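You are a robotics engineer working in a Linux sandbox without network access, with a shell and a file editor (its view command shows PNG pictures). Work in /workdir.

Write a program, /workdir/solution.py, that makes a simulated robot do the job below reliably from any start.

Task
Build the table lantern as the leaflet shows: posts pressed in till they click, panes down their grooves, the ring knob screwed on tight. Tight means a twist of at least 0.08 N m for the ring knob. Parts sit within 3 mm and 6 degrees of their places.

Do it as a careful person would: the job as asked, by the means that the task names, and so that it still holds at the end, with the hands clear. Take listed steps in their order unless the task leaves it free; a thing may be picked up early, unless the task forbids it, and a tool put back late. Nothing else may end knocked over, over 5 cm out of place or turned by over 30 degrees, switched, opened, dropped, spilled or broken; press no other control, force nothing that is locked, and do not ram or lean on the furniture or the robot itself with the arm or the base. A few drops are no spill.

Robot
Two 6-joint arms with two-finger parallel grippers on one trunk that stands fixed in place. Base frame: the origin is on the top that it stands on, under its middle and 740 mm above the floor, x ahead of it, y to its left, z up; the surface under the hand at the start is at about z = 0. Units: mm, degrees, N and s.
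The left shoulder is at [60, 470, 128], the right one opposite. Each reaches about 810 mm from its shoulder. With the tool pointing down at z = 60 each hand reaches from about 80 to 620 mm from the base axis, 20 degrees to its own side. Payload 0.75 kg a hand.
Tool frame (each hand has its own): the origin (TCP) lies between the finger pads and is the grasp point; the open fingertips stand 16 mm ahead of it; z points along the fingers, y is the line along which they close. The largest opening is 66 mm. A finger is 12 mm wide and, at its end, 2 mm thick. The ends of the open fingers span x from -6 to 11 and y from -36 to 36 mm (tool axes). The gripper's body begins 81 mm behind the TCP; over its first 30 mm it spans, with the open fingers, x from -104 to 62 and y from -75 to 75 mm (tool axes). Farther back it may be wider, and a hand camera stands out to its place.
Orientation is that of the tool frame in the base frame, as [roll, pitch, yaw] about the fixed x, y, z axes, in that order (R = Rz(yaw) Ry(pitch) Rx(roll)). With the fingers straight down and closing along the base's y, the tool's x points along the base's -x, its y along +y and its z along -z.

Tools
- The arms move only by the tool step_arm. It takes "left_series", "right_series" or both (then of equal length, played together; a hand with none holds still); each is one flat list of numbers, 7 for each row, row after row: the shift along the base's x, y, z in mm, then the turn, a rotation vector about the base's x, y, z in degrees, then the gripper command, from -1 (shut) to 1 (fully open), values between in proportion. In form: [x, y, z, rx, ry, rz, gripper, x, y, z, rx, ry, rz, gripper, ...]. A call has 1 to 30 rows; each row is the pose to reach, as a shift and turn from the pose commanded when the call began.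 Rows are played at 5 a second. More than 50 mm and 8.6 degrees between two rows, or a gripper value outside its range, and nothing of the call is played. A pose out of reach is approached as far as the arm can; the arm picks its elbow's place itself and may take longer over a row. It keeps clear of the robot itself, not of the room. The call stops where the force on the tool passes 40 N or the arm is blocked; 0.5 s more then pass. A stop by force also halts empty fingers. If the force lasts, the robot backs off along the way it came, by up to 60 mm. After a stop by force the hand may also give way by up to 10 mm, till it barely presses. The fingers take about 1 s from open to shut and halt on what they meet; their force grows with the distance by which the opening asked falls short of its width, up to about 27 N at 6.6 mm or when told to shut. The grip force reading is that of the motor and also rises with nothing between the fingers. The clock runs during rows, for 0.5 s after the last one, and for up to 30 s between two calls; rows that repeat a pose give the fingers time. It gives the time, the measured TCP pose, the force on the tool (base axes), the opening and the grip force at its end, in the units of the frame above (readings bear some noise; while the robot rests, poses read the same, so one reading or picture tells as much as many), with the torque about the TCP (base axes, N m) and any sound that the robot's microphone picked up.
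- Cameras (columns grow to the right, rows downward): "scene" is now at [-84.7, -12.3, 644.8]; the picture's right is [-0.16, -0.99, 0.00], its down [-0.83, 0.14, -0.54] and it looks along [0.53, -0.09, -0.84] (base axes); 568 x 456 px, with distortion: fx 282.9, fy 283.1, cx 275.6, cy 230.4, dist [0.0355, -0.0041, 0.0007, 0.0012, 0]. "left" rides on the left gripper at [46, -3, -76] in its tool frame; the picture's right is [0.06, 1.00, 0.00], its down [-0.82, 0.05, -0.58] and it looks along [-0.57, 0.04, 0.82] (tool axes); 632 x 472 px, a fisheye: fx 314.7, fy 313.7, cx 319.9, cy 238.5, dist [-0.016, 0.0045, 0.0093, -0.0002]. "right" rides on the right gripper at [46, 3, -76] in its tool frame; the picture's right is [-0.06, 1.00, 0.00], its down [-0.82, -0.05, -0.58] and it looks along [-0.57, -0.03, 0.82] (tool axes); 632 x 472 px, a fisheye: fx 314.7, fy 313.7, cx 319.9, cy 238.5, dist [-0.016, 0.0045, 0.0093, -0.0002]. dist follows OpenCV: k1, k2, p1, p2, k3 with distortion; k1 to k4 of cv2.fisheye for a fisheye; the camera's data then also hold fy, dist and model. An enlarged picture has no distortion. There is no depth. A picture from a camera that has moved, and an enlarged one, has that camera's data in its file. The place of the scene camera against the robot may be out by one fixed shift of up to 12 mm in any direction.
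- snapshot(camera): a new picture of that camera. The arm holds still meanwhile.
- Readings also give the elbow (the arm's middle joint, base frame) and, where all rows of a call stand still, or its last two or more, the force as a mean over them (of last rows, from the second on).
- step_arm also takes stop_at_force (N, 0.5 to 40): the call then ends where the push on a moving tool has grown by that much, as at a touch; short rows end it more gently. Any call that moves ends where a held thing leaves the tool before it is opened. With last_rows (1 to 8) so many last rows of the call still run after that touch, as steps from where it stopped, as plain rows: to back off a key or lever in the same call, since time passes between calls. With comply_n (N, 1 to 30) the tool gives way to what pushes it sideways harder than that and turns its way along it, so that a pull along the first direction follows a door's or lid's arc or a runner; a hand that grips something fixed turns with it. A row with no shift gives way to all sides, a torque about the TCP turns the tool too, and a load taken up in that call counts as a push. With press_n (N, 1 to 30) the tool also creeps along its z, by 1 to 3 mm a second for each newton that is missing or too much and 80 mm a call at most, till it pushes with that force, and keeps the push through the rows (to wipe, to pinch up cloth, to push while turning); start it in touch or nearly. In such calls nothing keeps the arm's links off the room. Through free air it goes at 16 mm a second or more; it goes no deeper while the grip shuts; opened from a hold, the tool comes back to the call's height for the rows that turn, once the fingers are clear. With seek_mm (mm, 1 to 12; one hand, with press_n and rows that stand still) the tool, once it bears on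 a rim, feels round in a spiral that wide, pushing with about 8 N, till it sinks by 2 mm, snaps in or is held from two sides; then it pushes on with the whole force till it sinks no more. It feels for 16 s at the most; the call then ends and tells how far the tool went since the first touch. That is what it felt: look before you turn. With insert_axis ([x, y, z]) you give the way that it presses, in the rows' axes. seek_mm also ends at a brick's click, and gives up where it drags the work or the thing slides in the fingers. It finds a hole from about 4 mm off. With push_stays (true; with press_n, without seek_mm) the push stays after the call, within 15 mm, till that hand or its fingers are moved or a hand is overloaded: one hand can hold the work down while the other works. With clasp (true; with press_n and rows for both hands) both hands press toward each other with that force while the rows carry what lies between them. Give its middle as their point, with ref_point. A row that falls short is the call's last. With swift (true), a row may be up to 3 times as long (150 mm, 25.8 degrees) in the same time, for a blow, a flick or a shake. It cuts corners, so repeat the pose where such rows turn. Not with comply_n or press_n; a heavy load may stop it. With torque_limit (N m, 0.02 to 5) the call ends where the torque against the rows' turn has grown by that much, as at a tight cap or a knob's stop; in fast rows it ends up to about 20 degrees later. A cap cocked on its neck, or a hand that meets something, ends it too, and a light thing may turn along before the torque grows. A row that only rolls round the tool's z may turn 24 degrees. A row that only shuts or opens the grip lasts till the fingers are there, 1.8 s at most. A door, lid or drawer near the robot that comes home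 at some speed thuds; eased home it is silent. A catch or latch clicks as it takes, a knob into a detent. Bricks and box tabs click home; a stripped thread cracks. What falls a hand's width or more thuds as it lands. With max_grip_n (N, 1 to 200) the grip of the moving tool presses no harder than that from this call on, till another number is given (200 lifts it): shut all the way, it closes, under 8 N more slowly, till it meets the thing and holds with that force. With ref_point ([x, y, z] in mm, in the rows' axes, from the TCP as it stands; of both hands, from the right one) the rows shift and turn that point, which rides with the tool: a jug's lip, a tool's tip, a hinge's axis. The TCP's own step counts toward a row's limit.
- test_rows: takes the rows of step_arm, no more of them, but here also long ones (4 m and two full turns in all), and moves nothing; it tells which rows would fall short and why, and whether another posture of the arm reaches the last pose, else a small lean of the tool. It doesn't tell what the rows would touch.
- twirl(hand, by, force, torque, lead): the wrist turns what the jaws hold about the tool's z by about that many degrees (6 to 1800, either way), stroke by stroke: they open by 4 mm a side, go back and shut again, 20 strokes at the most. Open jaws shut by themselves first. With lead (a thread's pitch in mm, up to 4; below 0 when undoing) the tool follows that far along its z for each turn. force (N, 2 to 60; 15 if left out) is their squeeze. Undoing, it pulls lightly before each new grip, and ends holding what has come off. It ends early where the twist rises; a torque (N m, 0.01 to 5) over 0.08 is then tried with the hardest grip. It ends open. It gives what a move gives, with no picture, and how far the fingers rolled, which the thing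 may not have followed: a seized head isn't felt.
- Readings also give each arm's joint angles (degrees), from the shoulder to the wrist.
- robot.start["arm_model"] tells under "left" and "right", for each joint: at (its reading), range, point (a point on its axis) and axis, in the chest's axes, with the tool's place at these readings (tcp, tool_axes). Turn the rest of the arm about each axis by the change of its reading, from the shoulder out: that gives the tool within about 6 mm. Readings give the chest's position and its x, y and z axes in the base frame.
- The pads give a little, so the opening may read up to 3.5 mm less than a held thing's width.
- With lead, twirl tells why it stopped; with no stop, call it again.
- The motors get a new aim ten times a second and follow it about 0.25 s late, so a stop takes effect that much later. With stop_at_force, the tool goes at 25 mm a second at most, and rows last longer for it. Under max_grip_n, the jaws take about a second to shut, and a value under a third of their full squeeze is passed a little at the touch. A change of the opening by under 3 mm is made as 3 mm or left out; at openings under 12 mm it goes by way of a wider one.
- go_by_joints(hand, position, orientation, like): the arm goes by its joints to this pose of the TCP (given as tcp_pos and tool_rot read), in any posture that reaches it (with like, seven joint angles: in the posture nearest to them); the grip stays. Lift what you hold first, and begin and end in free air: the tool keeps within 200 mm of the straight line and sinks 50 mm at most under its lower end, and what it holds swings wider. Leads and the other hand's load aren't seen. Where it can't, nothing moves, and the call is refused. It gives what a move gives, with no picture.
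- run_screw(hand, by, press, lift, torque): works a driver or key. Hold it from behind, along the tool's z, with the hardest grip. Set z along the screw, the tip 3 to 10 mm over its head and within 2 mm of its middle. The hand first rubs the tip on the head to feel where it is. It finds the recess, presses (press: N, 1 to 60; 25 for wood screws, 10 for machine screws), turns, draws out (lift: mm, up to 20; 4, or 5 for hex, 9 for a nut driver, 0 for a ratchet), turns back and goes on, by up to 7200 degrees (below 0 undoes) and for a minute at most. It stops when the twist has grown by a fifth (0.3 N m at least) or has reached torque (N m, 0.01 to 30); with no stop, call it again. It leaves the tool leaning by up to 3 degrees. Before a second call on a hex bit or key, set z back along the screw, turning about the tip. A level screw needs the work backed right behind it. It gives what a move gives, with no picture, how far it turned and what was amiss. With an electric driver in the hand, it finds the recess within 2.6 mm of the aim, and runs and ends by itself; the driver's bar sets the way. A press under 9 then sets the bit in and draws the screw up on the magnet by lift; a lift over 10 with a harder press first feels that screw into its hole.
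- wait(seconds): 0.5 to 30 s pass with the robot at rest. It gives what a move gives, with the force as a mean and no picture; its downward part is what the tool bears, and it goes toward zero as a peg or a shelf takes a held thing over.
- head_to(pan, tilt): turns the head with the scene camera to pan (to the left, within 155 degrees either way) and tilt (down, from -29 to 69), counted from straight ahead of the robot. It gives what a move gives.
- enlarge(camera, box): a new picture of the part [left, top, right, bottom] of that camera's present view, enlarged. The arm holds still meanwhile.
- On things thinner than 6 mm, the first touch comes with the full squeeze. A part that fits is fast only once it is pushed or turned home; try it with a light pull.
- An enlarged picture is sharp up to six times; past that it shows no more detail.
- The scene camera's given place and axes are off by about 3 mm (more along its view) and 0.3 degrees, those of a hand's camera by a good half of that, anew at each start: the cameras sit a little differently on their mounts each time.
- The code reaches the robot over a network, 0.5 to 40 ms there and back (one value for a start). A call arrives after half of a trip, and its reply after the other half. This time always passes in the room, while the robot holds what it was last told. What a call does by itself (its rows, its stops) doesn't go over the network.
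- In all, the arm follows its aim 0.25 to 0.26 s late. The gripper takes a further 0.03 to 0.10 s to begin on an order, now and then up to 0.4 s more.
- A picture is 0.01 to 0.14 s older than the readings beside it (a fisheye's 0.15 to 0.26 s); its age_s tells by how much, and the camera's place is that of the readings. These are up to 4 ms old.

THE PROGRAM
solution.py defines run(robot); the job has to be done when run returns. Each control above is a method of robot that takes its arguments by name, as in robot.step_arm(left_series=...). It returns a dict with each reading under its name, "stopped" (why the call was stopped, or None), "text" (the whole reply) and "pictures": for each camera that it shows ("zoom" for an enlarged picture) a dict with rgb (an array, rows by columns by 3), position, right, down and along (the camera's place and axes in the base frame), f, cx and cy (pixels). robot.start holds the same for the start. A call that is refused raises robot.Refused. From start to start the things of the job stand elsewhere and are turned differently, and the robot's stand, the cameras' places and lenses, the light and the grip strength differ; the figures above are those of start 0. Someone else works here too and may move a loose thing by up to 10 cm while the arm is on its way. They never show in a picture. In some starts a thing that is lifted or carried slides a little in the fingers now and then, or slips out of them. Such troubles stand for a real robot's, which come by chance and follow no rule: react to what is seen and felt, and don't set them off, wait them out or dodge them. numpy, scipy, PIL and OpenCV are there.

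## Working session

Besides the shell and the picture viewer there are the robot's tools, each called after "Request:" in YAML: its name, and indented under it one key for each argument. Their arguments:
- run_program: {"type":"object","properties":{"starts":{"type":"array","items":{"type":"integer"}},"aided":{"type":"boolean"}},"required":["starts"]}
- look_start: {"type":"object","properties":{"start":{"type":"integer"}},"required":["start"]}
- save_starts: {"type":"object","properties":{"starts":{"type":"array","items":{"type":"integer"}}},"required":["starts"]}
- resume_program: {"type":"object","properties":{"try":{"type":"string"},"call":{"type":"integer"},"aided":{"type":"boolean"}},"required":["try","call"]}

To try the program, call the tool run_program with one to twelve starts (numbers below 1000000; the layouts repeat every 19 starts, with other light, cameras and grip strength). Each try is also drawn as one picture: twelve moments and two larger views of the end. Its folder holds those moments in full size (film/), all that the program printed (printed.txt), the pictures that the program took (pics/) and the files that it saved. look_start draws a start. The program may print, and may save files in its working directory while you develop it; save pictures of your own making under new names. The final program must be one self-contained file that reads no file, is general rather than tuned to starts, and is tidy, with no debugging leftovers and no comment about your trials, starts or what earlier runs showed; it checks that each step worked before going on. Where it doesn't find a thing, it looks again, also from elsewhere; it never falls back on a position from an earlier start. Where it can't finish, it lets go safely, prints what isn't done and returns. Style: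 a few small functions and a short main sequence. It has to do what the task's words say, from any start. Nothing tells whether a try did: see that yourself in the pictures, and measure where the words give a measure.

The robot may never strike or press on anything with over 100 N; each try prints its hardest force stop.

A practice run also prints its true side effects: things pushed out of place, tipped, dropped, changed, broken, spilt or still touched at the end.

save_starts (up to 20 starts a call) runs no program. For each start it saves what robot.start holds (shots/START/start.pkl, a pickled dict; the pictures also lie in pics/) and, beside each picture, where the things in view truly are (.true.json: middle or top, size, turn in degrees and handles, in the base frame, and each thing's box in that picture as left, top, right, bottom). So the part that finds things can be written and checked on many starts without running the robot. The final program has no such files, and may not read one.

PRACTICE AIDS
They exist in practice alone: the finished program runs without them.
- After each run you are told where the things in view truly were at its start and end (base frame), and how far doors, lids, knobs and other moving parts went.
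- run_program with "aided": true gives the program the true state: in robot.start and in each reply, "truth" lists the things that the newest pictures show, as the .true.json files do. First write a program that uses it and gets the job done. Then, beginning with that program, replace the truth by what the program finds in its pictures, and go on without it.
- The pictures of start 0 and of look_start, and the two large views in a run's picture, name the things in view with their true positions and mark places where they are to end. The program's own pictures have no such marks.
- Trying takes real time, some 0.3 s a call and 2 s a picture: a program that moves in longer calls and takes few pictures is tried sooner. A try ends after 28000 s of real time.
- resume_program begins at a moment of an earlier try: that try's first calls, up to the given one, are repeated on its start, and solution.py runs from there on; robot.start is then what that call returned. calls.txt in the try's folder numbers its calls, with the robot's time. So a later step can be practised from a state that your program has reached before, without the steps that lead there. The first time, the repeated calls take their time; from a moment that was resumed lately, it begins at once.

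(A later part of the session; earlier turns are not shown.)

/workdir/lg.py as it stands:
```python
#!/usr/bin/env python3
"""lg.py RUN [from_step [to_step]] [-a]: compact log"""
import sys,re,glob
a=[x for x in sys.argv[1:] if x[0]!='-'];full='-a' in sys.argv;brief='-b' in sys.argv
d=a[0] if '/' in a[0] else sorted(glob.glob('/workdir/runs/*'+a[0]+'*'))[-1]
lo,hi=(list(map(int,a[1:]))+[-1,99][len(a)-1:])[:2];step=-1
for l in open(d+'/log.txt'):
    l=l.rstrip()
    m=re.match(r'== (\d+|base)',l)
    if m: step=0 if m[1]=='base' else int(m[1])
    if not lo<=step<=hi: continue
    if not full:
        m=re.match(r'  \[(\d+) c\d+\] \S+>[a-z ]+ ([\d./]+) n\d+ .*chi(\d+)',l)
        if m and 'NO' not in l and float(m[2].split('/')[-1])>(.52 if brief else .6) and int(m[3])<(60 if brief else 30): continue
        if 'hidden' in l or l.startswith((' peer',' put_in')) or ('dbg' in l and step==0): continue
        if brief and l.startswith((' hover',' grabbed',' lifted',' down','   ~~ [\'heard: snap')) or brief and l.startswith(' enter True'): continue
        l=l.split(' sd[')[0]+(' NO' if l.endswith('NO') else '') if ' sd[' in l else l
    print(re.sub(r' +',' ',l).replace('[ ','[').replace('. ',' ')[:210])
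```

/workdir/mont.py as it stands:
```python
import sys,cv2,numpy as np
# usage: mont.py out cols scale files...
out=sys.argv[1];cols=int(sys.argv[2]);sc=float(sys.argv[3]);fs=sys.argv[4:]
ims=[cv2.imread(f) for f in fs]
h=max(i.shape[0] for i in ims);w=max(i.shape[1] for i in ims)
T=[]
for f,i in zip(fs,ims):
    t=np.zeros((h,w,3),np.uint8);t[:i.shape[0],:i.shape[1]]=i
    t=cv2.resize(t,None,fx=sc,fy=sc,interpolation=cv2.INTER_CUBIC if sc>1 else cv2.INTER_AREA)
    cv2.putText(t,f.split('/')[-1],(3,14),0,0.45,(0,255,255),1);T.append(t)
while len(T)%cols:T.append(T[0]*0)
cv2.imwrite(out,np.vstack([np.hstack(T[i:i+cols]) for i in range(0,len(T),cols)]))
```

```bash
cd /workdir && sed -i "s|d=a\[0\] if '/' in a\[0\] else sorted(glob.glob('/workdir/runs/\*'+a\[0\]+'\*'))\[-1\]|d=a[0] if '/' in a[0] else sorted(glob.glob('/workdir/runs/*'+a[0]) or glob.glob('/workdir/runs/*'+a[0]+'*'))[-1]|" lg.py && ./lg.py 028_start9 2 6 | cut -c1-200; echo; ./lg.py 028_start14 6 9 | cut -c1-200
```

```text
== 2 post c79 t162 r538
 way 2.4 [('right', [0.0, -0.0, 92.0, -177.0, 0.0, 31.0])]
 grabbed gap 15.4 hold err [-1.1 -0 -0.9 0 -0.4 0 ] grip 23.0
 lifted 15.4 [-1.0, -5.1, -2.3] [0.02, 0.01, 0.04] c90 t191 r570
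 hover [-1 -0.2 19.2 0.4 0.3 0.3] q [49.1 13.4 92.7 15.6 58.8 -47.4]
 hover [-1.3 0.7 19.4 0.5 0.4 0.3] q [49.1 13.4 92.7 15.6 58.7 -47.4]
 enter True [-0.2 0.3 5.4 -0.1 -0 -0.4] [1.0, 2.7, -0.8] [-0.05, 0.1, -0.02]
 down [-0.2 0.2 0.2 0 0.3 -0.1] [-0.1, -0.6, 3.2] [-0.15, 0.11, -0.01] 15.4
 ~~ ['heard: snap']
 dbg sits [-0 0 -0.2 -0 -0 -0.1]
== 3 post c109 t218 r617
 way 1.7 [('left', [1.0, 0.0, 92.0, 0.0, 165.0, 0.0])]
 grabbed gap 15.4 hold err [-0.2 0 0.8 -0 0.2 0 ] grip 23.0
 lifted 15.4 [-1.2, 0.2, -1.2] [-0.03, -0.01, 0.01] c119 t242 r642
 hover [0.7 0.2 19.4 0.1 -0.4 0.1] q [-71 38.5 51.3 -5.2 75.9 19.7]
 hover [0.4 1.5 17.6 0 -0.6 -0.1] q [-70.8 38.3 52 -5.4 75.2 20.2]
 enter True [-0.1 1.2 6.2 -0.1 -0.3 0.1] [0.6, -4.1, -0.4] [0.02, 0.05, -0.03]
 down [1.6 2.4 0.5 0.2 -0.6 0.3] [0.8, -1.3, 6.8] [0.17, 0.09, 0.02] 15.4
 ~~ ['heard: snap']
 dbg sits [0 -0.1 -0.1 -0.1 -0 0.2]
== 4 post c143 t276 r701
 way 1.4 [('left', [2.0, 0.0, 91.0, 0.0, 170.0, 0.0])]
 grabbed gap 15.4 hold err [-0.2 -0 1.4 0 -0.3 0 ] grip 22.8
 lifted 15.4 [-0.2, -0.5, -1.9] [0.01, -0.02, 0.03] c154 t304 r730
 !! step_arm stopped in row 11 (left hand): the held thing left the tool; the commanded pose is now the measured one []
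 TROUBLE the left arm was stopped in row 11 (left hand): the held thing left the tool; the commanded pose is now the measured one c155
 FREE [('left', 0.0, array([328.5, 34.2, 161.9]))] c155 t309 r738
 [083 c170] scene>post 0.03/0.03 n191 d[-2.1 1.7 1.4 -0.1 -0.1 -0 ] chi8 NO
 [084 c170] scene>post 0.04/0.07 n133 d[-0 1 0.7 -0.1 -0 0 ] chi1 NO
 [085 c170] scene>post 0.79 n156 d[-4.5 1.3 -3.5 -4.7 -0.1 0 ] chi47
 found base[283 -36 0] post b[180 172 0] pane b[416 152 0] roof[449 -257 0] top fr[294 -208 0] ring k[162 -213 14] post[352 -16 8]
== 4 post c170 t317 r789
 way 1.3 [('left', [2.0, 0.0, 91.0, 0.0, 170.0, 0.0])]
 grabbed gap 15.4 hold err [1.4 0 -0.1 -0 0.6 -0 ] grip 23.1
 lifted 15.4 [-0.2, 0.5, -1.6] [-0.02, -0.01, 0.01] c178 t360 r827
 hover [0.6 0.8 19.1 0.2 -0.3 0.2] q [-57.2 30.7 63.9 -5 77.2 33.6]
 hover [0.5 0.8 19.1 0.1 -0.2 0.2] q [-57.1 30.8 63.8 -5.1 77.3 33.6]
 enter False [2.5 5.7 16.3 1.2 -0.9 0.5] [1.5, -2.3, 5.1] [0.13, 0.03, 0.03]
 hover [0.8 1.1 19.4 0.2 -0.3 0.2] q [-57.2 30.4 64.4 -5 76.5 33.7]
 hover [-0.5 -0.7 17.6 -0.1 -0.4 -0.1] q [-57 30.1 65.3 -5.5 76.1 34.2]
 enter False [3 1.1 15.6 0.5 -0.9 -0.3] [1.4, -1.3, 5.9] [0.17, 0.16, -0.02]
 hover [1.2 0.5 18.2 0.4 -0.4 -0 ] q [-57 29.1 67.2 -5.7 73.5 34.4]
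 hover [1.3 -0.2 19.3 0.1 -0.6 0.2] q [-56.9 28.8 67.4 -6.1 73.4 34.5]
 enter False [3.3 3.9 15.8 0.9 -1.3 0.3] [2.3, -1.7, 3.8] [0.05, -0.02, -0.04]
 hover [0.6 0.6 20.2 0.2 0.4 -0.3] q [-57 29.5 66 -5.7 74.6 34.7]
 hover [0.1 0.3 18.2 0.3 -0.4 0.1] q [-56.8 28.5 68.1 -6.1 72.8 34.7]
 enter False [2.7 7.9 13.7 1 -1.1 0.6] [1.0, -0.8, 12.1] [0.12, -0.11, 0.01]
 TROUBLE the post does not enter c224
 FREE [('left', 15.4, array([332.1, 14.1, 129.5]))] c224 t414 r943
 [129 c239] scene>post 0.11/0.49 n158 d[0 3.2 0.3 2 0 0 ] chi7 NO
 [130 c239] scene>post 0.04/0.03 n191 d[-3 1.6 1.5 -0.1 -0.1 -0.1] chi13 NO
 [131 c239] scene>post 0.08/0.09 n139 d[-2.5 1.1 1.3 -1.3 -0.3 -0.3] chi10 NO
 found base[283 -36 0] post b[180 172 0] pane b[416 152 0] roof[449 -257 0] top fr[294 -208 0] ring k[161 -213 14] post[366 109 8]
== 4 post c239 t429 r1002
 way 0.0 [('left', [2.0, 0.0, 91.0, 0.0, 170.0, 0.0])]
 hover [1.8 1.3 18.9 -0 -0.7 0 ] q [-56.3 28.9 67.4 -7.4 73 35.5]
 hover [0.1 0.5 18.6 -0.1 -0.3 -0 ] q [-56.3 28.9 67.5 -7.2 73.4 35.5]
 enter True [-0.8 1.7 3.7 0 0.1 -0.4] [2.8, -3.4, 0.7] [0.09, 0.08, -0.01]
 down [-0.1 1.7 1 0.2 -0.2 -0.2] [2.4, -3.4, 0.6] [0.12, -0.01, -0.05] 15.4
 ~~ ['heard: snap']
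 dbg sits [-0.2 -0.2 -0.1 0 0 -0.1]
== 5 post c261 t490 r1092
 TROUBLE no hand can bring the post to its place c263
 FREE [] c263 t502 r1103
 found base[283 -36 0] post b[180 172 0] pane b[416 152 0] roof[449 -257 0] top fr[294 -208 0] ring k[161 -213 14] post[365 110 8]
== 5 post c275 t502 r1121
 TROUBLE no hand can bring the post to its place c275
 FREE [] c275 t502 r1122
 found base[283 -36 0] post b[180 172 0] pane b[416 152 0] roof[449 -257 0] top fr[294 -208 0] ring k[161 -213 14] post[365 110 8]
== 5 post c287 t502 r1141
 TROUBLE no hand can bring the post to its place c287
 FREE [] c287 t502 r1141
 [161 c292] right>leaflet 0.90 n209 d[-6.1 -13.5 -8.3 -1.1 0 -0.1] chi30
 [164 c292] right>pane board 0.44/0.54 n335 d[0.4 3.9 -5.9 0.2 -0.3 0.2] chi19 NO
 search best 0.56 [434 150 0.]
 [167 c292] right>ring knob 0.21/0.52 n66 d[1 -4.1 -1.4 0.3 -0.5 0.1] chi13 NO
 search best 0.53 [174 -218 14.1]
 [168 c292] right>ring knob 0.53 n76 d[-0.5 -1.1 -0 -0.3 -4.1 1 ] chi7
 search best 0.00 [415.7 384.7 8 ]
 [170 c298] left>post 0.46/0.49 n108 d[3.3 -6.3 -1.6 1.7 0 -1.4] chi11 NO
 [171 c298] left>post 0.07/0.07 n205 d[10 4.8 1.2 -1.7 1.6 -1.6] chi17 NO
 [172 c298] left>post 0.77 n91 d[-4.9 -13.6 -0.8 0.1 -0.1 2.4] chi39
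 found base[292 -41 0] post b[192 162 0] pane b[417 155 0] roof[460 -260 0] top fr[305 -213 0] ring k[173 -219 14]
== 5 post c299 t567 r1259
 TROUBLE no hand can bring the post to its place c299
 FREE [] c299 t567 r1259
 search best 0.40 [306 -206 0.]
 [175 c304] left>pane board 0.67/0.67 n597 d[2.2 5.1 1 0.3 -0.4 0.4] chi31
 search best 0.59 [174 -210 14.1]
 [178 c304] left>ring knob 0.59 n26 d[-0.4 -0.8 1.6 -0.1 -1.5 0.4] chi2
 found base[290 -36 0] post b[184 172 0] pane b[418 156 0] roof[460 -257 0] top fr[303 -211 0] ring k[173 -207 14]
== 5 post c317 t604 r1335
 TROUBLE no hand can bring the post to its place c317
 TROUBLE giving up c317
 FREE [] c317 t604 r1335
 FREE [] c317 t604 r1335
END c317 t604 r1335

== 6 pane c245 t474 r1019
 way 1.0 [('left', [2.0, 0.0, 95.0, 0.0, 170.0, 0.0])]
 grabbed gap 1.9 hold err [-0.1 -0 -1 -0 -0.1 -0 ] grip 24.9
 lifted 1.9 [0.7, -0.4, -1.1] [-0.03, -0.01, 0.01] c256 t500 r1049
 hover [-1 0.4 129.8 -1.4 -1.4 0 ] q [-65.4 23.7 53.5 7 93.3 -43.7]
 hover [-1.1 0.6 130.1 -1.3 -1.3 0.1] q [-65.4 23.7 53.5 7 93.3 -43.7]
 enter True [-1.2 -0.6 104.8 -0 0.2 -0.1] [3.5, -3.9, 1.0] [0.09, -0.02, 0.02]
 down [-1.5 -0.5 -0 0.1 0.2 -0 ] [0.3, -0.3, 6.7] [0.09, 0.13, -0.06] 1.9
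 dbg sits [-0.1 0.1 -0.4 1 -0.2 0.1]
== 7 pane c273 t537 r1117
 way 1.1 [('left', [2.0, 0.0, 95.0, 0.0, 170.0, 0.0])]
 grabbed gap 1.9 hold err [-0.5 -0 1.1 0 -0.4 -0 ] grip 24.6
 lifted 1.9 [0.3, 0.0, -1.4] [0.0, -0.06, 0.03] c283 t563 r1146
 hover [-0.2 0 128.9 0.9 -1.6 0.2] q [-67.9 24.3 53.2 -7.3 93 42 ]
 [142 c291] right>pane 0.59/0.68 n297 d[-0.1 0.8 -6.8 0.2 0.4 0.2] chi91
 hover [-1 -0.8 129.4 1 -1 -0.3] q [-67.9 23.7 53.6 -7.5 92.9 42.6]
 enter True [0.7 -0.5 104 0.1 -0.1 -0.1] [2.3, -3.5, 0.8] [0.08, -0.04, 0.0]
 down [3.5 -0.2 4.9 0.4 -1 0.2] [-0.7, 0.1, 12.8] [0.29, -0.01, 0.0] 1.9
 dbg sits [0.3 -0.6 -0.1 -0.8 0.5 -0 ]
== 8 pane c301 t602 r1217
 way 9.0 [('left', [-39.0, 0.0, 89.0, 177.0, -0.0, 31.0]), ('right', [22.0, 0.0, 110.0, -0.0, -160.0, -0.0])]
 grabbed gap 1.9 hold err [-1.9 -0 1.3 0 -0.2 -0 ] grip 25.1
 lifted 1.9 [-1.1, 1.2, -1.6] [-0.01, -0.03, 0.01] c311 t631 r1245
 grabbed gap 1.9 hold err [0 -0 -0.1 -0 0.3 0 ] grip 25.0
 [152 c329] left>pane 0.56/0.56 n274 d[0.5 -3.3 2.1 -0.9 -0.7 0.9] chi11
 hover [0 -0.5 128.6 2.1 -0.8 -0.1] q [52.3 19.1 60.1 20.1 103.7 77.3]
 [155 c332] left>pane 0.58/0.59 n345 d[2.1 -3.8 -1 -1.1 -0.7 1.1] chi16
 hover [-0.5 0.1 130.1 2.4 -0.5 -0.3] q [52.1 19 60.2 20.6 103.4 77.2]
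 enter True [-0.5 0.4 104.5 0 0 -0.1] [2.2, 3.1, 0.8] [-0.05, 0.03, -0.01]
 down [1.1 1.1 1.5 0.2 0.2 -0.4] [0.4, -1.7, 10.7] [-0.18, -0.05, 0.03] 1.9
 dbg sits [0.1 -0 -0.1 -1.1 -0.2 0.3]
== 9 pane c345 t704 r1369
 way 2.1 [('left', [-2.0, 0.0, 112.0, 0.0, 150.0, 0.0])]
 grabbed gap 1.9 hold err [-0.8 0 0.5 -0 -0.2 0 ] grip 24.6
 lifted 1.9 [0.2, -0.4, -1.9] [-0.03, -0.07, 0.01] c354 t728 r1392
 [161 c357] left>base 0.60/0.60 n1379 d[0.5 -0.4 1.3 -0.1 -0 -0.2] chi1
 hover [-0.1 -0.2 130.1 1.3 -0.8 -0.1] q [-54.6 35.5 34.3 -24.5 90.8 52.4]
 hover [-0.6 -0.4 129.8 1.3 -0.7 0 ] q [-54.6 35.6 34.1 -24.5 90.8 52.4]
 enter False [-0.4 1.6 115.6 0.6 -0.8 0.3] [2.1, -2.8, 4.7] [-0.02, 0.12, 0.06]
 [167 c366] left>base 0.61/0.60 n1500 d[0.2 -0.1 0.1 -0 0.1 -0.1] chi0
 hover [-0.8 -0.4 128.2 1.3 -0.6 -0.1] q [-54.7 35.5 34.4 -24.3 90.7 52.6]
 hover [0.2 0.1 129.4 1.5 -0.9 -0.1] q [-54.6 35.3 34.7 -24.6 90.3 52.8]
 enter False [-0.5 1 115 0.5 -0.8 0 ] [2.1, -2.3, 6.3] [0.03, 0.08, 0.02]
 [173 c378] left>base 0.60/0.60 n1500 d[0.3 -0.2 0.4 -0.1 0.1 -0.1] chi1
 hover [-0.7 -0.2 130.4 1.3 -0.9 0.1] q [-54.6 35.1 34.9 -24.5 90.2 52.6]
 [176 c383] left>base 0.60/0.60 n1500 d[-0.1 -0.3 0.6 -0.1 0 -0 ] chi1
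 hover [0.4 -0.8 128.2 1 -0.8 0 ] q [-54.6 35.4 34.8 -24.7 90.2 52.5]
 enter False [-0.9 -0.2 114.9 1 -0.3 -0 ] [2.6, -3.2, 4.9] [0.06, 0.08, 0.06]
 hover [0.9 0.5 130.6 1.7 -1.2 -0 ] q [-54.6 34.6 35.8 -24.6 89.3 53 ]
 [182 c399] left>base 0.62/0.60 n1500 d[-0.3 0 -0.6 -0.1 0.1 -0.1] chi1
 hover [-1 0.3 127.9 1.1 -0.7 0.2] q [-54.5 35.4 34.8 -24.5 90.2 52.5]
 enter False [2 1.6 114.9 0.9 -0.9 0.2] [2.7, -3.0, 5.8] [-0.1, -0.04, 0.08]
 TROUBLE the pane does not enter c407
 FREE [('left', 1.9, array([321.2, -41.7, 271.8]))] c407 t803 r1529
 TROUBLE the left arm cannot reach c408
 found base[274 -25 0] post b[172 111 0] pane b[422 261 0] roof[370 -395 0] top fr[377 -179 0] ring k[46 -128 14]
== 9 pane c420 t808 r1552
 way 0.0 [('left', [-2.0, 0.0, 112.0, 0.0, 150.0, 0.0])]
 hover [-0.6 0.4 131.1 1.4 -1.2 0.2] q [-54.5 34.5 35.9 -24.6 89.4 52.8]
 [195 c431] left>base 0.61/0.60 n1500 d[-0.2 -0.1 0.3 -0.1 0.1 -0.1] chi1
 hover [0.1 -0.2 129.6 1.2 -1 -0 ] q [-54.6 35.2 35 -24.7 90 52.7]
 enter False [1.9 1.3 114.7 0.9 -0.9 0.1] [2.7, -2.0, 5.0] [-0.04, 0.08, -0.01]
 hover [-0.2 -0.9 130.1 1.3 -0.9 -0.2] q [-54.6 35.2 34.8 -24.7 90.1 52.7]
 hover [-1.3 -1.1 129.8 1.4 -0.6 0 ] q [-54.7 34.9 35.2 -24.3 90 52.6]
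 enter False [2.7 1 114.3 0.7 -0.9 0.2] [2.9, -3.8, 5.0] [-0.1, 0.04, 0.01]
 hover [1.4 0.8 128.7 1.4 -1 0.1] q [-54.7 35.4 34.6 -24.5 89.7 52.5]
 hover [0.4 -0.6 129.9 1.1 -0.8 0.1] q [-54.7 35.8 33.6 -24.6 90.7 52.1]
 enter False [2 0.3 114.1 0.8 -0.9 0.1] [2.9, -3.6, 5.4] [-0.11, 0.03, 0.02]
 hover [0.1 -1.1 131 1.2 -1 0 ] q [-54.7 35.5 34 -24.6 90.5 52.2]
 hover [-0.9 0.1 128.3 1.2 -0.7 0 ] q [-54.6 35.7 34.1 -24.5 90.5 52.4]
 enter False [1 0.9 114.2 0.8 -0.9 0.2] [3.2, -2.8, 5.2] [-0.04, 0.03, -0.01]
 TROUBLE the pane does not enter c475
 FREE [('left', 1.9, array([321.2, -41.3, 272.1]))] c475 t894 r1703
 TROUBLE the left arm cannot reach c476
 found base[274 -25 0] post b[172 111 0] pane b[422 260 0] roof[370 -396 0] top fr[377 -179 0] ring k[46 -128 14]
== 9 pane c488 t900 r1725
 !! step_arm stopped in row 24 (left hand): the held thing left the tool; the commanded pose is now the measured one []
 ~~ ['heard: thud']
 TROUBLE the left arm was stopped in row 24 (left hand): the held thing left the tool; the commanded pose is now the measured one c489
 FREE [('left', 0.0, array([225.3, 454.8, 465.5]))] c489 t910 r1734
 [225 c495] right>post board 0.60/0.60 n110 d[-0.1 0.1 -1 0.2 0.2 0.1] chi2
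 [227 c495] right>roof 0.86 n614 d[1.1 -3.6 3.6 -0.2 -0.3 0.2] chi32
 [229 c495] right>ring knob 0.58/0.58 n63 d[0.2 -1.2 0.5 -0 1 -0.2] chi4
 [230 c495] right>pane 0.43/0.44 n102 d[-1.6 5.9 -1 -2 -0.3 -4 ] chi52 NO
 [231 c495] right>pane 0.43/0.44 n102 d[-1.6 5.9 -1 -2 -0.3 -4 ] chi52 NO
 search best 0.00 None
 [232 c502] left>pane 0.96 n28 d[16.2 7.5 0.9 0.1 -0.3 1.1] chi31
 found base[274 -25 0] post b[173 112 0] pane b[422 261 0] roof[371 -396 0] top fr[377 -179 0] ring k[46 -128 14]
== 9 pane c503 t940 r1777
 way 2.0 [('left', [-2.0, 0.0, 112.0, 0.0, 150.0, 0.0])]
 TROUBLE the fingers have missed the pane c509
 FREE [] c509 t950 r1789
 [236 c518] left>base 0.47/0.47 n763 d[-6.4 -5.3 1.2 -0.2 0.1 -0.7] chi7 NO
 search best 0.50 [274 -30 0.]
 [238 c518] left>pane board 0.59/0.59 n561 d[1.1 0.2 1.6 0.3 -0.2 -0.1] chi3
 [241 c518] left>ring knob 0.39/0.41 n38 d[-0.2 -1.2 0.8 -0.1 0.8 -0.1] chi2 NO
 search best 0.46 [322.2 -260 14.1]
 [242 c518] left>pane 0.02/0.23 n67 d[0.5 0.9 -1 -0.6 -0.1 -0.4] chi2 NO
 [243 c518] left>pane 0.03/0.16 n70 d[0.9 1.5 -1.6 -1.1 0.1 -0.5] chi6 NO
 [244 c518] left>pane 0.28/0.50 n100 d[0.4 -3.5 -2.1 2.5 -0.3 2.9] chi28 NO
 [245 c518] left>pane 0.28/0.50 n100 d[0.4 -3.5 -2.1 2.5 -0.3 2.9] chi28 NO
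 search best 0.00 None
 [248 c531] scene>pane 0.04/0.00 n124 d[-0.2 -3.7 -1.1 3 0 0.7] chi23 NO
 [249 c531] scene>pane 0.23/0.31 n195 d[-1.2 -2.9 0.7 2.7 1.6 3.6] chi31 NO
 [250 c531] scene>pane 0.23/0.31 n195 d[-1.2 -2.9 0.7 2.7 1.6 3.6] chi31 NO
 search best 0.00 None
 [251 c536] right>pane 0.55/0.54 n79 d[-4.6 4.6 4.5 -0.1 -0 0.4] chi7
 found base[274 -25 0] post b[172 112 0] pane b[422 261 0] roof[370 -395 0] top fr[377 -179 0] ring k[46 -127 14]
== 9 pane c537 t1014 r1898
 way 1.3 [('right', [-2.0, 0.0, 95.0, -179.0, 0.0, 16.0])]
 TROUBLE the fingers have missed the pane c546
 TROUBLE giving up c546
 FREE [] c546 t1029 r1914
 TROUBLE no clear way for the right arm c547
 FREE [] c547 t1030 r1922
 TROUBLE no clear way for the right arm c547
END c547 t1030 r1928
```

View /workdir/runs/028_start9/film.png

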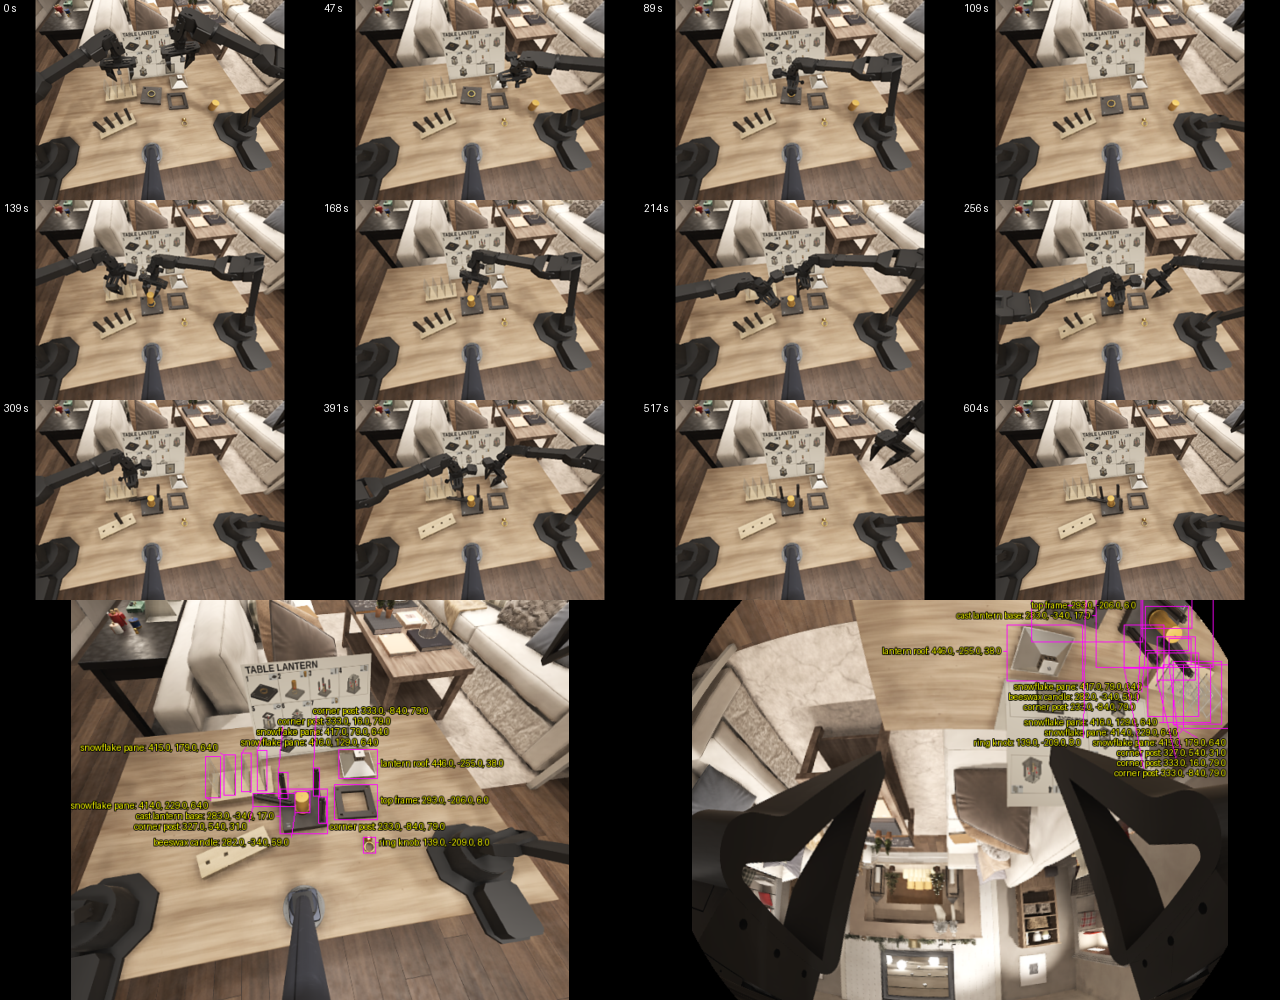

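```bash
cd /workdir && ./lg.py 028_start1 6 9 | cut -c1-200 | head -150
```

```text
== 6 pane c186 t381 r849
 way 0.9 [('left', [3.0, 0.0, 95.0, 0.0, 175.0, 0.0])]
 grabbed gap 1.8 hold err [2.6 0 2.4 0 0.5 -0 ] grip 32.6
 lifted 1.8 [0.5, 1.0, -1.7] [0.0, -0.05, 0.0] c195 t405 r880
 hover [-0.7 -1.1 129.5 1.1 -1.9 0.1] q [-70.1 10.2 74.1 -2.1 89.7 30.4]
 hover [-0 0.1 129.3 1 -1.8 0.1] q [-70 10.3 73.9 -2.1 89.5 30.4]
 enter True [-0.8 -0.6 105.1 -0.4 0.3 0.1] [-0.6, -1.6, 1.7] [0.21, 0.09, -0.02]
 down [-1.1 -1.1 0.9 -0.5 0.4 0.1] [-1.2, 4.1, 9.3] [0.11, 0.0, 0.0] 1.8
 dbg sits [0.1 -0.5 -0.2 -0.9 0.4 -0.1]
== 7 pane c211 t439 r945
 way 0.9 [('left', [3.0, 0.0, 95.0, 0.0, 175.0, 0.0])]
 grabbed gap 1.8 hold err [0.6 -0 -1.3 -0 0 -0 ] grip 33.1
 lifted 1.8 [-0.1, -0.7, -2.2] [0.01, -0.01, -0.01] c222 t466 r976
 hover [0.3 0.6 129.8 -1.7 -1 0.2] q [-70.3 29.1 44.4 4.3 102.1 -58.9]
 hover [-0.3 0.8 129.6 -1.7 -0.9 0.1] q [-70.3 28.8 45 4.2 101.9 -58.9]
 enter True [-0.7 -0.1 104.8 0.2 -0 -0.2] [2.1, -5.3, 0.6] [-0.01, 0.05, 0.0]
 down [0.2 -0.1 1.3 0.1 0 0.1] [-1.7, 0.7, 7.4] [0.09, 0.06, 0.02] 1.8
 dbg sits [-0.1 1.7 0.1 1.8 0.2 0.1]
== 8 pane c241 t504 r1054
 way 0.9 [('left', [3.0, 0.0, 95.0, 0.0, 175.0, 0.0])]
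 grabbed gap 1.9 hold err [-0.9 0 1.4 -0 -0.2 -0 ] grip 33.1
 lifted 1.8 [0.6, -0.8, -2.4] [-0.01, 0.03, 0.02] c250 t530 r1084
 [120 c253] left>base 0.59/0.60 n1147 d[-1.3 -1.1 -0 -0 0.1 0 ] chi1
 [122 c254] right>pane 0.53/0.53 n285 d[-1.8 -1.9 2 0.1 -0.3 -0.5] chi5
 hover [-0.3 0.1 129.5 1.3 -1.4 0.2] q [-59.9 25 51.5 -3.1 97.7 40.1]
 [125 c257] right>pane 0.74/0.74 n352 d[-5.5 -4.9 -1.9 -0.6 0.6 -1.3] chi34
 hover [-0.5 -0 130.6 1.5 -1.4 -0.1] q [-59.9 24.8 51.6 -3.1 97.3 40.1]
 enter False [-1.1 1.5 115.3 0.9 -0.6 0.2] [1.5, -1.2, 8.3] [0.06, 0.11, 0.06]
 [126 c264] left>base 0.60/0.58 n1215 d[-0.2 -0.3 0.4 -0 -0 -0 ] chi0
 hover [-1 -0.6 129.5 1 -1.3 -0.1] q [-59.8 24.6 52 -3.3 97.1 40 ]
 hover [-0.2 -0.1 129.1 1 -1.7 0 ] q [-59.7 24.4 52.5 -3.5 96.4 40.1]
 enter False [0 1 115.1 0.6 -1 0.1] [1.1, -1.3, 7.6] [0.36, 0.01, 0.03]
 [132 c273] left>base 0.61/0.60 n1233 d[-0.5 -0.2 0.6 -0 0 0.1] chi1
 hover [-0.9 0.2 129.8 1.1 -1.5 0.3] q [-59.3 23.1 54.6 -4.3 94.3 40 ]
 hover [0.4 -0.1 130.2 1.3 -1.6 -0 ] q [-59.5 22.9 54.9 -4.2 93.8 40.2]
 enter False [2.2 1.1 114.1 0.9 -1 0.1] [3.1, -3.3, 6.0] [-0.2, -0.01, -0.02]
 [138 c286] left>base 0.61/0.60 n1256 d[-0.1 0 0.3 0.1 -0 0 ] chi0
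 hover [-0.2 -0.6 129.6 1.2 -1.6 0.3] q [-59.5 22.6 55.4 -4.1 93.4 39.8]
 [141 c289] left>base 0.62/0.60 n1308 d[0 0.2 -0.5 0 -0 -0 ] chi0
 hover [-0.8 -0.8 130 1.4 -1.5 -0.2] q [-59.5 22.4 55.7 -4 93.2 40.2]
 enter False [1.3 0.7 113.8 0.8 -0.9 -0.1] [2.0, -2.4, 6.5] [-0.15, -0.03, 0.03]
 TROUBLE the pane does not enter c295
 FREE [('left', 1.8, array([299.7, 36.1, 247.7]))] c295 t601 r1226
 found base[251 50 0] post b[135 302 0] pane b[309 256 0] roof[254 -182 0] top fr[246 -372 0] ring k[96 -166 14]
== 8 pane c310 t613 r1257
 way 0.0 [('left', [3.0, 0.0, 95.0, 0.0, 175.0, 0.0])]
 [153 c314] right>pane 0.57/0.57 n282 d[-1.2 -1.6 0.5 0.9 -0.9 -0.4] chi7
 hover [0 -0.9 128.1 0.8 -1.5 -0.3] q [-59.5 23.1 55 -4.1 93.8 40.2]
 [154 c317] left>base 0.59/0.60 n1316 d[0.2 0.1 0.7 0 -0.1 -0.1] chi1
 hover [-0.3 -0.5 127.9 1 -1.3 0.1] q [-59.5 23 55.1 -4 93.6 39.9]
 enter False [0.7 1.5 114 0.8 -0.8 0.2] [1.7, -1.0, 3.9] [-0.1, 0.04, 0.07]
 hover [-1.6 0.2 129.6 1.2 -1.1 0.2] q [-59.6 23 54.8 -3.6 93.9 39.7]
 [160 c331] left>base 0.62/0.60 n1295 d[0.1 0.1 0.2 -0.1 -0 -0.1] chi1
 hover [-0.4 -0.6 130.1 1.2 -1.5 -0 ] q [-59.6 22.8 55 -3.9 93.5 39.8]
 enter False [1.4 2.1 113.9 1 -0.9 -0.1] [1.2, -1.8, 5.3] [-0.06, 0.05, -0.03]
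 hover [-0.6 0.5 130.8 1.5 -1.4 0.1] q [-59.6 22.7 55.1 -3.6 93.4 39.6]
 [166 c344] left>base 0.63/0.60 n1303 d[-0.5 -0.4 -0.2 -0.1 0 -0 ] chi1
 hover [-1.3 -0.1 128.3 1.1 -1 0 ] q [-59.7 23.3 54.6 -3.6 93.9 39.6]
 enter False [1.4 0.8 113.5 0.4 -1.1 -0 ] [1.4, -3.4, 6.2] [-0.13, 0.05, 0.05]
 hover [-0.8 -0 130.7 1.1 -1.2 -0.1] q [-59.6 23.3 54 -3.7 94.3 39.7]
 hover [-0.7 -0.5 129.5 1.1 -1.3 -0 ] q [-59.6 23.2 54.4 -3.7 94 39.7]
 enter False [0.6 0.5 113.4 0.8 -0.9 -0 ] [0.9, 0.4, 6.2] [0.03, 0.15, -0.03]
 TROUBLE the pane does not enter c360
 FREE [('left', 1.8, array([300.5, 34.7, 250 ]))] c360 t689 r1402
 found base[251 49 0] post b[135 302 0] pane b[309 256 0] roof[254 -182 0] top fr[246 -372 0] ring k[96 -166 14]
== 8 pane c374 t700 r1430
 way 0.0 [('left', [3.0, 0.0, 95.0, 0.0, 175.0, 0.0])]
 hover [-0.1 -0.5 130.4 1 -1.8 -0.3] q [-59.4 23 54.7 -4.1 93.7 40.1]
 hover [-0.6 0.4 130.7 1.4 -1.7 0 ] q [-59.5 22.9 54.8 -3.8 93.5 39.7]
 enter False [0.7 -0.8 113.6 0.6 -1.1 0 ] [1.6, -2.5, 6.1] [-0.07, 0.01, 0.0]
 hover [-0.2 -0.2 129.6 1.4 -1.5 -0.1] q [-59.6 23 54.7 -3.7 93.6 39.7]
 [191 c393] left>base 0.61/0.60 n1312 d[-0.3 -0.1 -0.6 -0.1 -0 -0.1] chi1
 hover [-0.8 -0.5 129.8 1.4 -1.5 -0.2] q [-59.7 22.9 54.9 -3.7 93.5 39.7]
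 enter False [-0.3 -1 113.6 0.4 -0.7 -0.1] [0.8, -2.1, 5.2] [-0.04, 0.07, 0.01]
 [194 c398] left>base 0.62/0.60 n1270 d[-0.1 -0.3 -0.1 -0 0 0 ] chi0
 hover [-0.1 -0.3 130.6 1.4 -1.4 0 ] q [-59.7 23.2 54.2 -3.6 93.9 39.4]
 hover [-0.7 -0.9 130.2 1.4 -1.6 0 ] q [-59.7 22.9 54.8 -3.6 93.6 39.4]
 enter False [-1.1 -0.5 113.8 0.5 -0.5 -0.1] [0.8, -1.5, 6.2] [-0.02, 0.1, -0.01]
 hover [-0.4 -1 129.7 1.1 -1.5 -0.3] q [-59.6 23.3 54.1 -3.8 94.1 39.7]
 hover [-1.1 -0.8 130.3 1.4 -1.5 0.2] q [-59.6 23.2 54.3 -3.6 94 39.3]
 enter False [0.5 -0.5 113.5 0.7 -1 0.3] [1.7, -3.4, 4.2] [-0.11, 0.06, 0.01]
 TROUBLE the pane does not enter c422
 FREE [('left', 1.8, array([300.4, 34.2, 248.7]))] c422 t775 r1569
 [207 c430] right>base 0.59/0.59 n726 d[3.3 -4.2 -0 0.1 -0.1 -0.4] chi36
 [209 c430] right>pane board 0.45/0.46 n152 d[-1.3 2.7 0.4 0.3 -0.1 0.2] chi18 NO
 search best 0.52 [282 398 0.]
 [212 c430] right>ring knob 0.59/0.58 n60 d[-0.2 -0.4 0.8 -0.1 0.2 -0.1] chi2
 found base[251 50 0] post b[135 302 0] pane b[309 256 0] roof[254 -182 0] top fr[247 -373 0] ring k[97 -166 14]
== 8 pane c443 t816 r1653
 way 0.0 [('left', [3.0, 0.0, 95.0, 0.0, 175.0, 0.0])]
 [216 c447] right>pane 0.54/0.54 n270 d[-0.1 0.1 1 1 -0.7 -0.2] chi3
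 hover [-0.4 -0.7 130.2 1.3 -1.4 -0.3] q [-59.7 23.5 54 -3.5 94.3 39.7]
 hover [-0.4 -1 130.2 1.3 -1.2 -0.3] q [-59.7 23.4 54 -3.5 94.4 39.6]
 enter False [1.3 1 114 0.5 -0.8 0.3] [0.7, -2.1, 5.9] [0.02, 0.09, -0.06]
 hover [-0.6 -0.4 131 1.3 -1.5 0.1] q [-59.6 23.4 53.8 -3.6 94.3 39.2]
 hover [-0.6 0.5 126.4 1.2 -1.2 -0.1] q [-59.5 23.8 54 -3.6 94.1 39.7]
 enter True [0.6 2.4 108 0.3 -0.2 -0 ] [2.8, -3.2, 0.9] [0.02, -0.01, 0.02]
 down [1.4 5.5 1.7 0.7 -0.5 0.7] [1.5, 0.3, 0.8] [0.02, 0.04, 0.1] 1.8
 [228 c474] right>pane 0.78 n465 d[1.3 6.9 -3.2 1 0.9 1.5] chi57
 dbg sits [-0.2 5.1 -4 0.7 0.9 1.1]
 TROUBLE the pane does not sit in its place c474
 FREE [] c474 t870 r1743
 [230 c481] left>base 0.65/0.65 n641 d[-2.6 -4.5 -0.6 0 0.2 0.3] chi31
 search best 0.56 [250 -82 0.]
 [234 c481] left>ring knob 0.46/0.51 n41 d[-2 -1.1 0.3 -0.1 2.2 -0.7] chi5 NO
 search best 0.53 [100 -162.2 14.1]
 [235 c481] left>ring knob 0.53 n43 d[-0.2 0.3 0.1 0.1 -1.8 0.5] chi0
 [236 c481] left>pane 0.15/0.18 n207 d[1.2 0.8 -0.4 -2 0.6 0.4] chi6 NO
 search best 0.00 None
 found base[251 50 0] post b[135 303 0] pane b[309 256 0] roof[254 -182 0] top fr[246 -372 0] ring k[100 -163 14]
== 8 pane c494 t913 r1815
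 way 1.3 [('left', [2.0, 0.0, 95.0, 0.0, 170.0, 0.0])]
 grabbed gap 1.8 hold err [0.9 0 0.3 0 0.1 0 ] grip 33.4
 lifted 1.8 [-1.6, 3.4, -2.1] [-0.04, -0.03, 0.01] c508 t938 r1847
 [243 c512] right>pane 0.58/0.58 n286 d[-1.8 -1.9 3.5 -0.2 -1 -0.5] chi8
 hover [-0.4 -0.1 129.1 1.1 -1.5 0.1] q [-58.3 21.7 57.4 -6.2 92.2 41.7]
 [246 c515] right>pane 0.75/0.75 n356 d[-4.8 -4.8 -1.8 -0.5 0.4 -1.4] chi34
 hover [-1.2 -1.3 129.2 1.1 -1 0 ] q [-58.5 21.7 57.4 -5.9 92.2 41.4]
 enter True [-1.2 -0.8 105 0 0.3 0 ] [1.2, -2.0, 1.0] [0.18, 0.08, 0.0]
 down [-0.9 -0.8 1 -0.2 0.2 0.1] [-4.6, 4.2, 8.6] [0.43, 0.0, -0.02] 1.8
 dbg sits [-0.1 -0.9 -0.3 -1.3 0.6 -0.3]
== 9 pane c529 t971 r1908
 way 0.8 [('left', [4.0, 0.0, 95.0, 0.0, 180.0, 0.0])]
 grabbed gap 1.8 hold err [1 -0 -0.6 -0 0.1 -0 ] grip 32.7
 lifted 1.8 [0.0, 0.3, -2.3] [-0.02, 0.0, -0.02] c540 t998 r1934
 [253 c544] right>base 0.60/0.60 n1470 d[-0 -0.3 0.4 -0.1 -0 -0.2] chi0
 hover [-0.5 0.6 130.2 -1.6 -1.4 0.2] q [-61.3 10.9 72.1 -0.1 95.2 -50.7]
 hover [-0.1 0.9 130.7 -1.5 -1.4 0.2] q [-61.3 10.9 72 -0 95.2 -50.7]
 enter True [-0.7 -0.9 104.5 0 0.1 -0 ] [1.2, -2.6, 1.2] [0.05, 0.03, 0.02]
 down [-0.5 -0.7 1.2 -0.1 0.1 -0.2] [-1.1, 0.7, 11.1] [0.16, 0.02, 0.03] 1.8
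 [259 c560] right>base 0.58/0.58 n1500 d[-0.3 0.3 0 0 0 -0 ] chi1
 dbg sits [-0.3 0.4 -0.7 1.5 0.2 -0.2]
```

```bash
cd /workdir && cat fits.sh && ./lg.py 028_start1 8 8 -a | sed -n 1,40p | cut -c1-170 && ./fits.sh 028_start1 3 0.75 121 122 125 127 129 131
```

```text
#!/bin/bash
# fits.sh run cols scale n1 n2 ...
d=$(ls -d /workdir/runs/$1*); c=$2; s=$3; shift 3; f=""
for n in "$@"; do f="$f $d/fits/$(printf %03d $n).jpg"; done
python3 /workdir/mont.py /tmp/m.png $c $s $f
== 8 pane c241 t504 r1054
 way 0.9 [('left', [3.0, 0.0, 95.0, 0.0, 175.0, 0.0])]
 [118 c245] left>pane board 0.80 n957 d[-1 -0.1 -0.1 0.1 -0.3 -0 ] chi3 sd[0.2 0.3 0.6 0.3 0.2 0.2]
 [--- c245] left>pane hidden
 [119 c248] left>pane board 0.78 n563 d[0.5 0.3 0.6 -0.1 0.3 0 ] chi3 sd[0.3 0.4 0.5 0.2 0.2 0.2]
 [--- c248] left>pane hidden
 grabbed gap 1.9 hold err [-0.9 0 1.4 -0 -0.2 -0 ] grip 33.1
 lifted 1.8 [0.6, -0.8, -2.4] [-0.01, 0.03, 0.02] c250 t530 r1084
 put_in c250 t530 r1084
 peer right [30.9 24.7 68.8 39.7 89.4 -95 ]
 [120 c253] left>base 0.59/0.60 n1147 d[-1.3 -1.1 -0 -0 0.1 0 ] chi1 sd[0.5 0.6 1 0.2 0.2 0.2]
 [--- c253] left>pane hidden
 [121 c254] right>base 0.68/0.67 n1309 d[-0.5 -0.5 -0.7 -0 0.2 -0.1] chi0 sd[0.7 0.9 0.8 0.2 0.3 0.2]
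 [122 c254] right>pane 0.53/0.53 n285 d[-1.8 -1.9 2 0.1 -0.3 -0.5] chi5 sd[1.3 1.1 0.5 0.5 0.7 0.5]
 hover [-0.3 0.1 129.5 1.3 -1.4 0.2] q [-59.9 25 51.5 -3.1 97.7 40.1]
 [123 c256] left>base 0.62/0.61 n1224 d[-0.1 0.2 0.8 0.1 -0 -0 ] chi1 sd[0.4 0.5 0.8 0.2 0.2 0.2]
 [--- c256] left>pane hidden
 [124 c257] right>base 0.68/0.67 n1500 d[-0.1 -0.1 -0.2 0 0.1 -0.1] chi0 sd[0.6 0.7 0.6 0.2 0.2 0.2]
 [125 c257] right>pane 0.74/0.74 n352 d[-5.5 -4.9 -1.9 -0.6 0.6 -1.3] chi34 sd[0.9 0.8 0.4 0.5 0.5 0.4]
 hover [-0.5 -0 130.6 1.5 -1.4 -0.1] q [-59.9 24.8 51.6 -3.1 97.3 40.1]
 enter False [-1.1 1.5 115.3 0.9 -0.6 0.2] [1.5, -1.2, 8.3] [0.06, 0.11, 0.06]
 [126 c264] left>base 0.60/0.58 n1215 d[-0.2 -0.3 0.4 -0 -0 -0 ] chi0 sd[0.4 0.5 0.8 0.2 0.2 0.2]
 [--- c264] left>pane hidden
 [127 c265] right>base 0.68/0.67 n1500 d[-0.1 -0.7 -0.2 0.1 0 -0.1] chi3 sd[0.5 0.6 0.5 0.2 0.2 0.2]
 [128 c265] right>pane 0.66/0.66 n358 d[-3.5 -3.9 -1.3 -0.5 0.3 -1.3] chi21 sd[0.9 0.8 0.4 0.5 0.6 0.4]
 hover [-1 -0.6 129.5 1 -1.3 -0.1] q [-59.8 24.6 52 -3.3 97.1 40 ]
 [129 c267] left>base 0.61/0.63 n1252 d[0.2 0.1 -0.1 0 0.1 -0.1] chi1 sd[0.4 0.5 0.7 0.2 0.2 0.2]
 [--- c267] left>pane hidden
 [130 c268] right>base 0.67/0.68 n1500 d[-0.1 -0.8 -0 0 -0 -0.1] chi4 sd[0.4 0.5 0.4 0.2 0.2 0.1]
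 [131 c268] right>pane 0.69/0.69 n374 d[-3.8 -3.1 -0.5 -0.3 0 -0.9] chi23 sd[0.8 0.7 0.3 0.5 0.5 0.4]
 hover [-0.2 -0.1 129.1 1 -1.7 0 ] q [-59.7 24.4 52.5 -3.5 96.4 40.1]
 enter False [0 1 115.1 0.6 -1 0.1] [1.1, -1.3, 7.6] [0.36, 0.01, 0.03]
 [132 c273] left>base 0.61/0.60 n1233 d[-0.5 -0.2 0.6 -0 0 0.1] chi1 sd[0.4 0.5 0.8 0.2 0.2 0.2]
 [--- c273] left>pane hidden
 [133 c274] right>base 0.69/0.68 n1500 d[-0.4 -0.4 0.2 0.1 -0 -0 ] chi1 sd[0.4 0.5 0.4 0.2 0.2 0.1]
 [134 c274] right>pane 0.66/0.67 n367 d[-4.6 -3.1 -0.3 -0.3 1.8 -0.9] chi17 sd[0.9 0.8 0.4 0.5 0.6 0.4]
 hover [-0.9 0.2 129.8 1.1 -1.5 0.3] q [-59.3 23.1 54.6 -4.3 94.3 40 ]
 [135 c277] left>base 0.61/0.62 n1292 d[-0.1 0 -0.2 0.1 -0 0 ] chi0 sd[0.4 0.5 0.7 0.2 0.2 0.2]
 [--- c277] left>pane hidden
 [136 c278] right>base 0.68/0.68 n1500 d[-0.5 -0.4 0.3 0.1 -0.1 0 ] chi2 sd[0.4 0.4 0.4 0.2 0.2 0.1]Traceback (most recent call last):
  File "/workdir/mont.py", line 5, in <module>
    h=max(i.shape[0] for i in ims);w=max(i.shape[1] for i in ims)
  File "/workdir/mont.py", line 5, in <genexpr>
    h=max(i.shape[0] for i in ims);w=max(i.shape[1] for i in ims)
          ^^^^^^^
AttributeError: 'NoneType' object has no attribute 'shape'
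```

View /tmp/m.png

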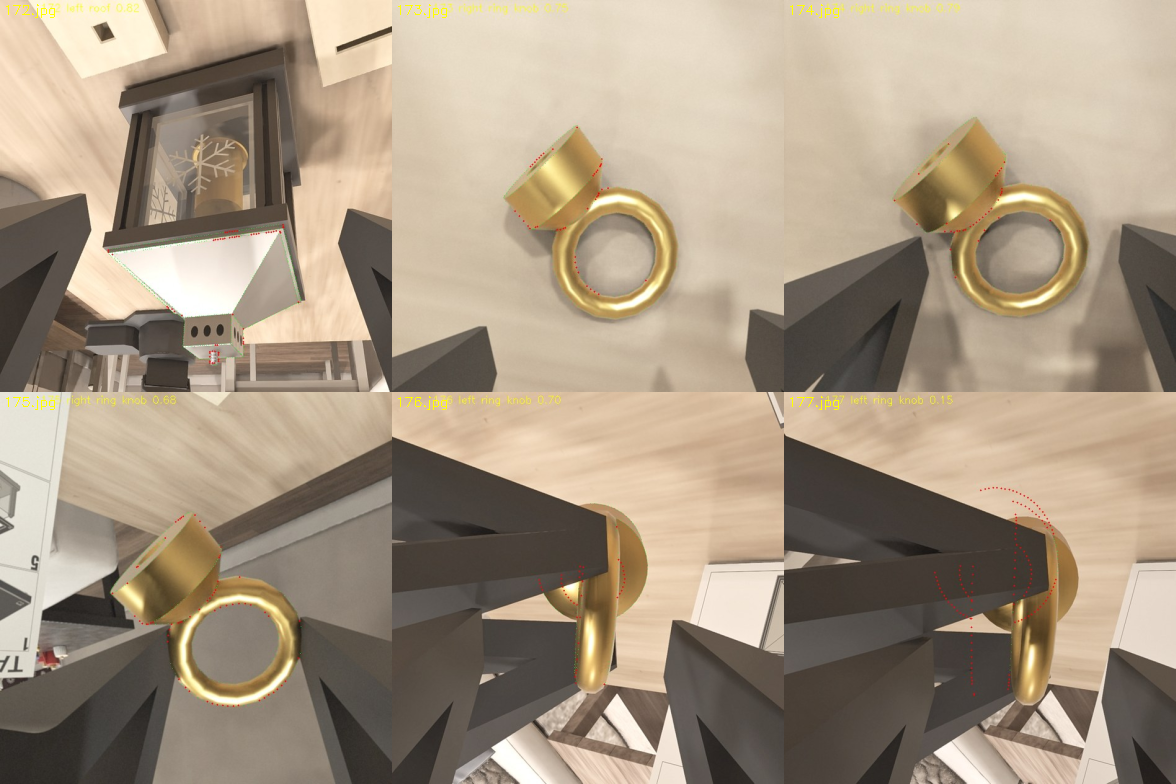

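```bash
cd /workdir && sed -i 's|d=$(ls -d /workdir/runs/$1\*)|d=$(ls -d /workdir/runs/$1* \| head -1)|' fits.sh && ./fits.sh 028_start1 2 1 122 125 123 131
```

```text
(no output)
```

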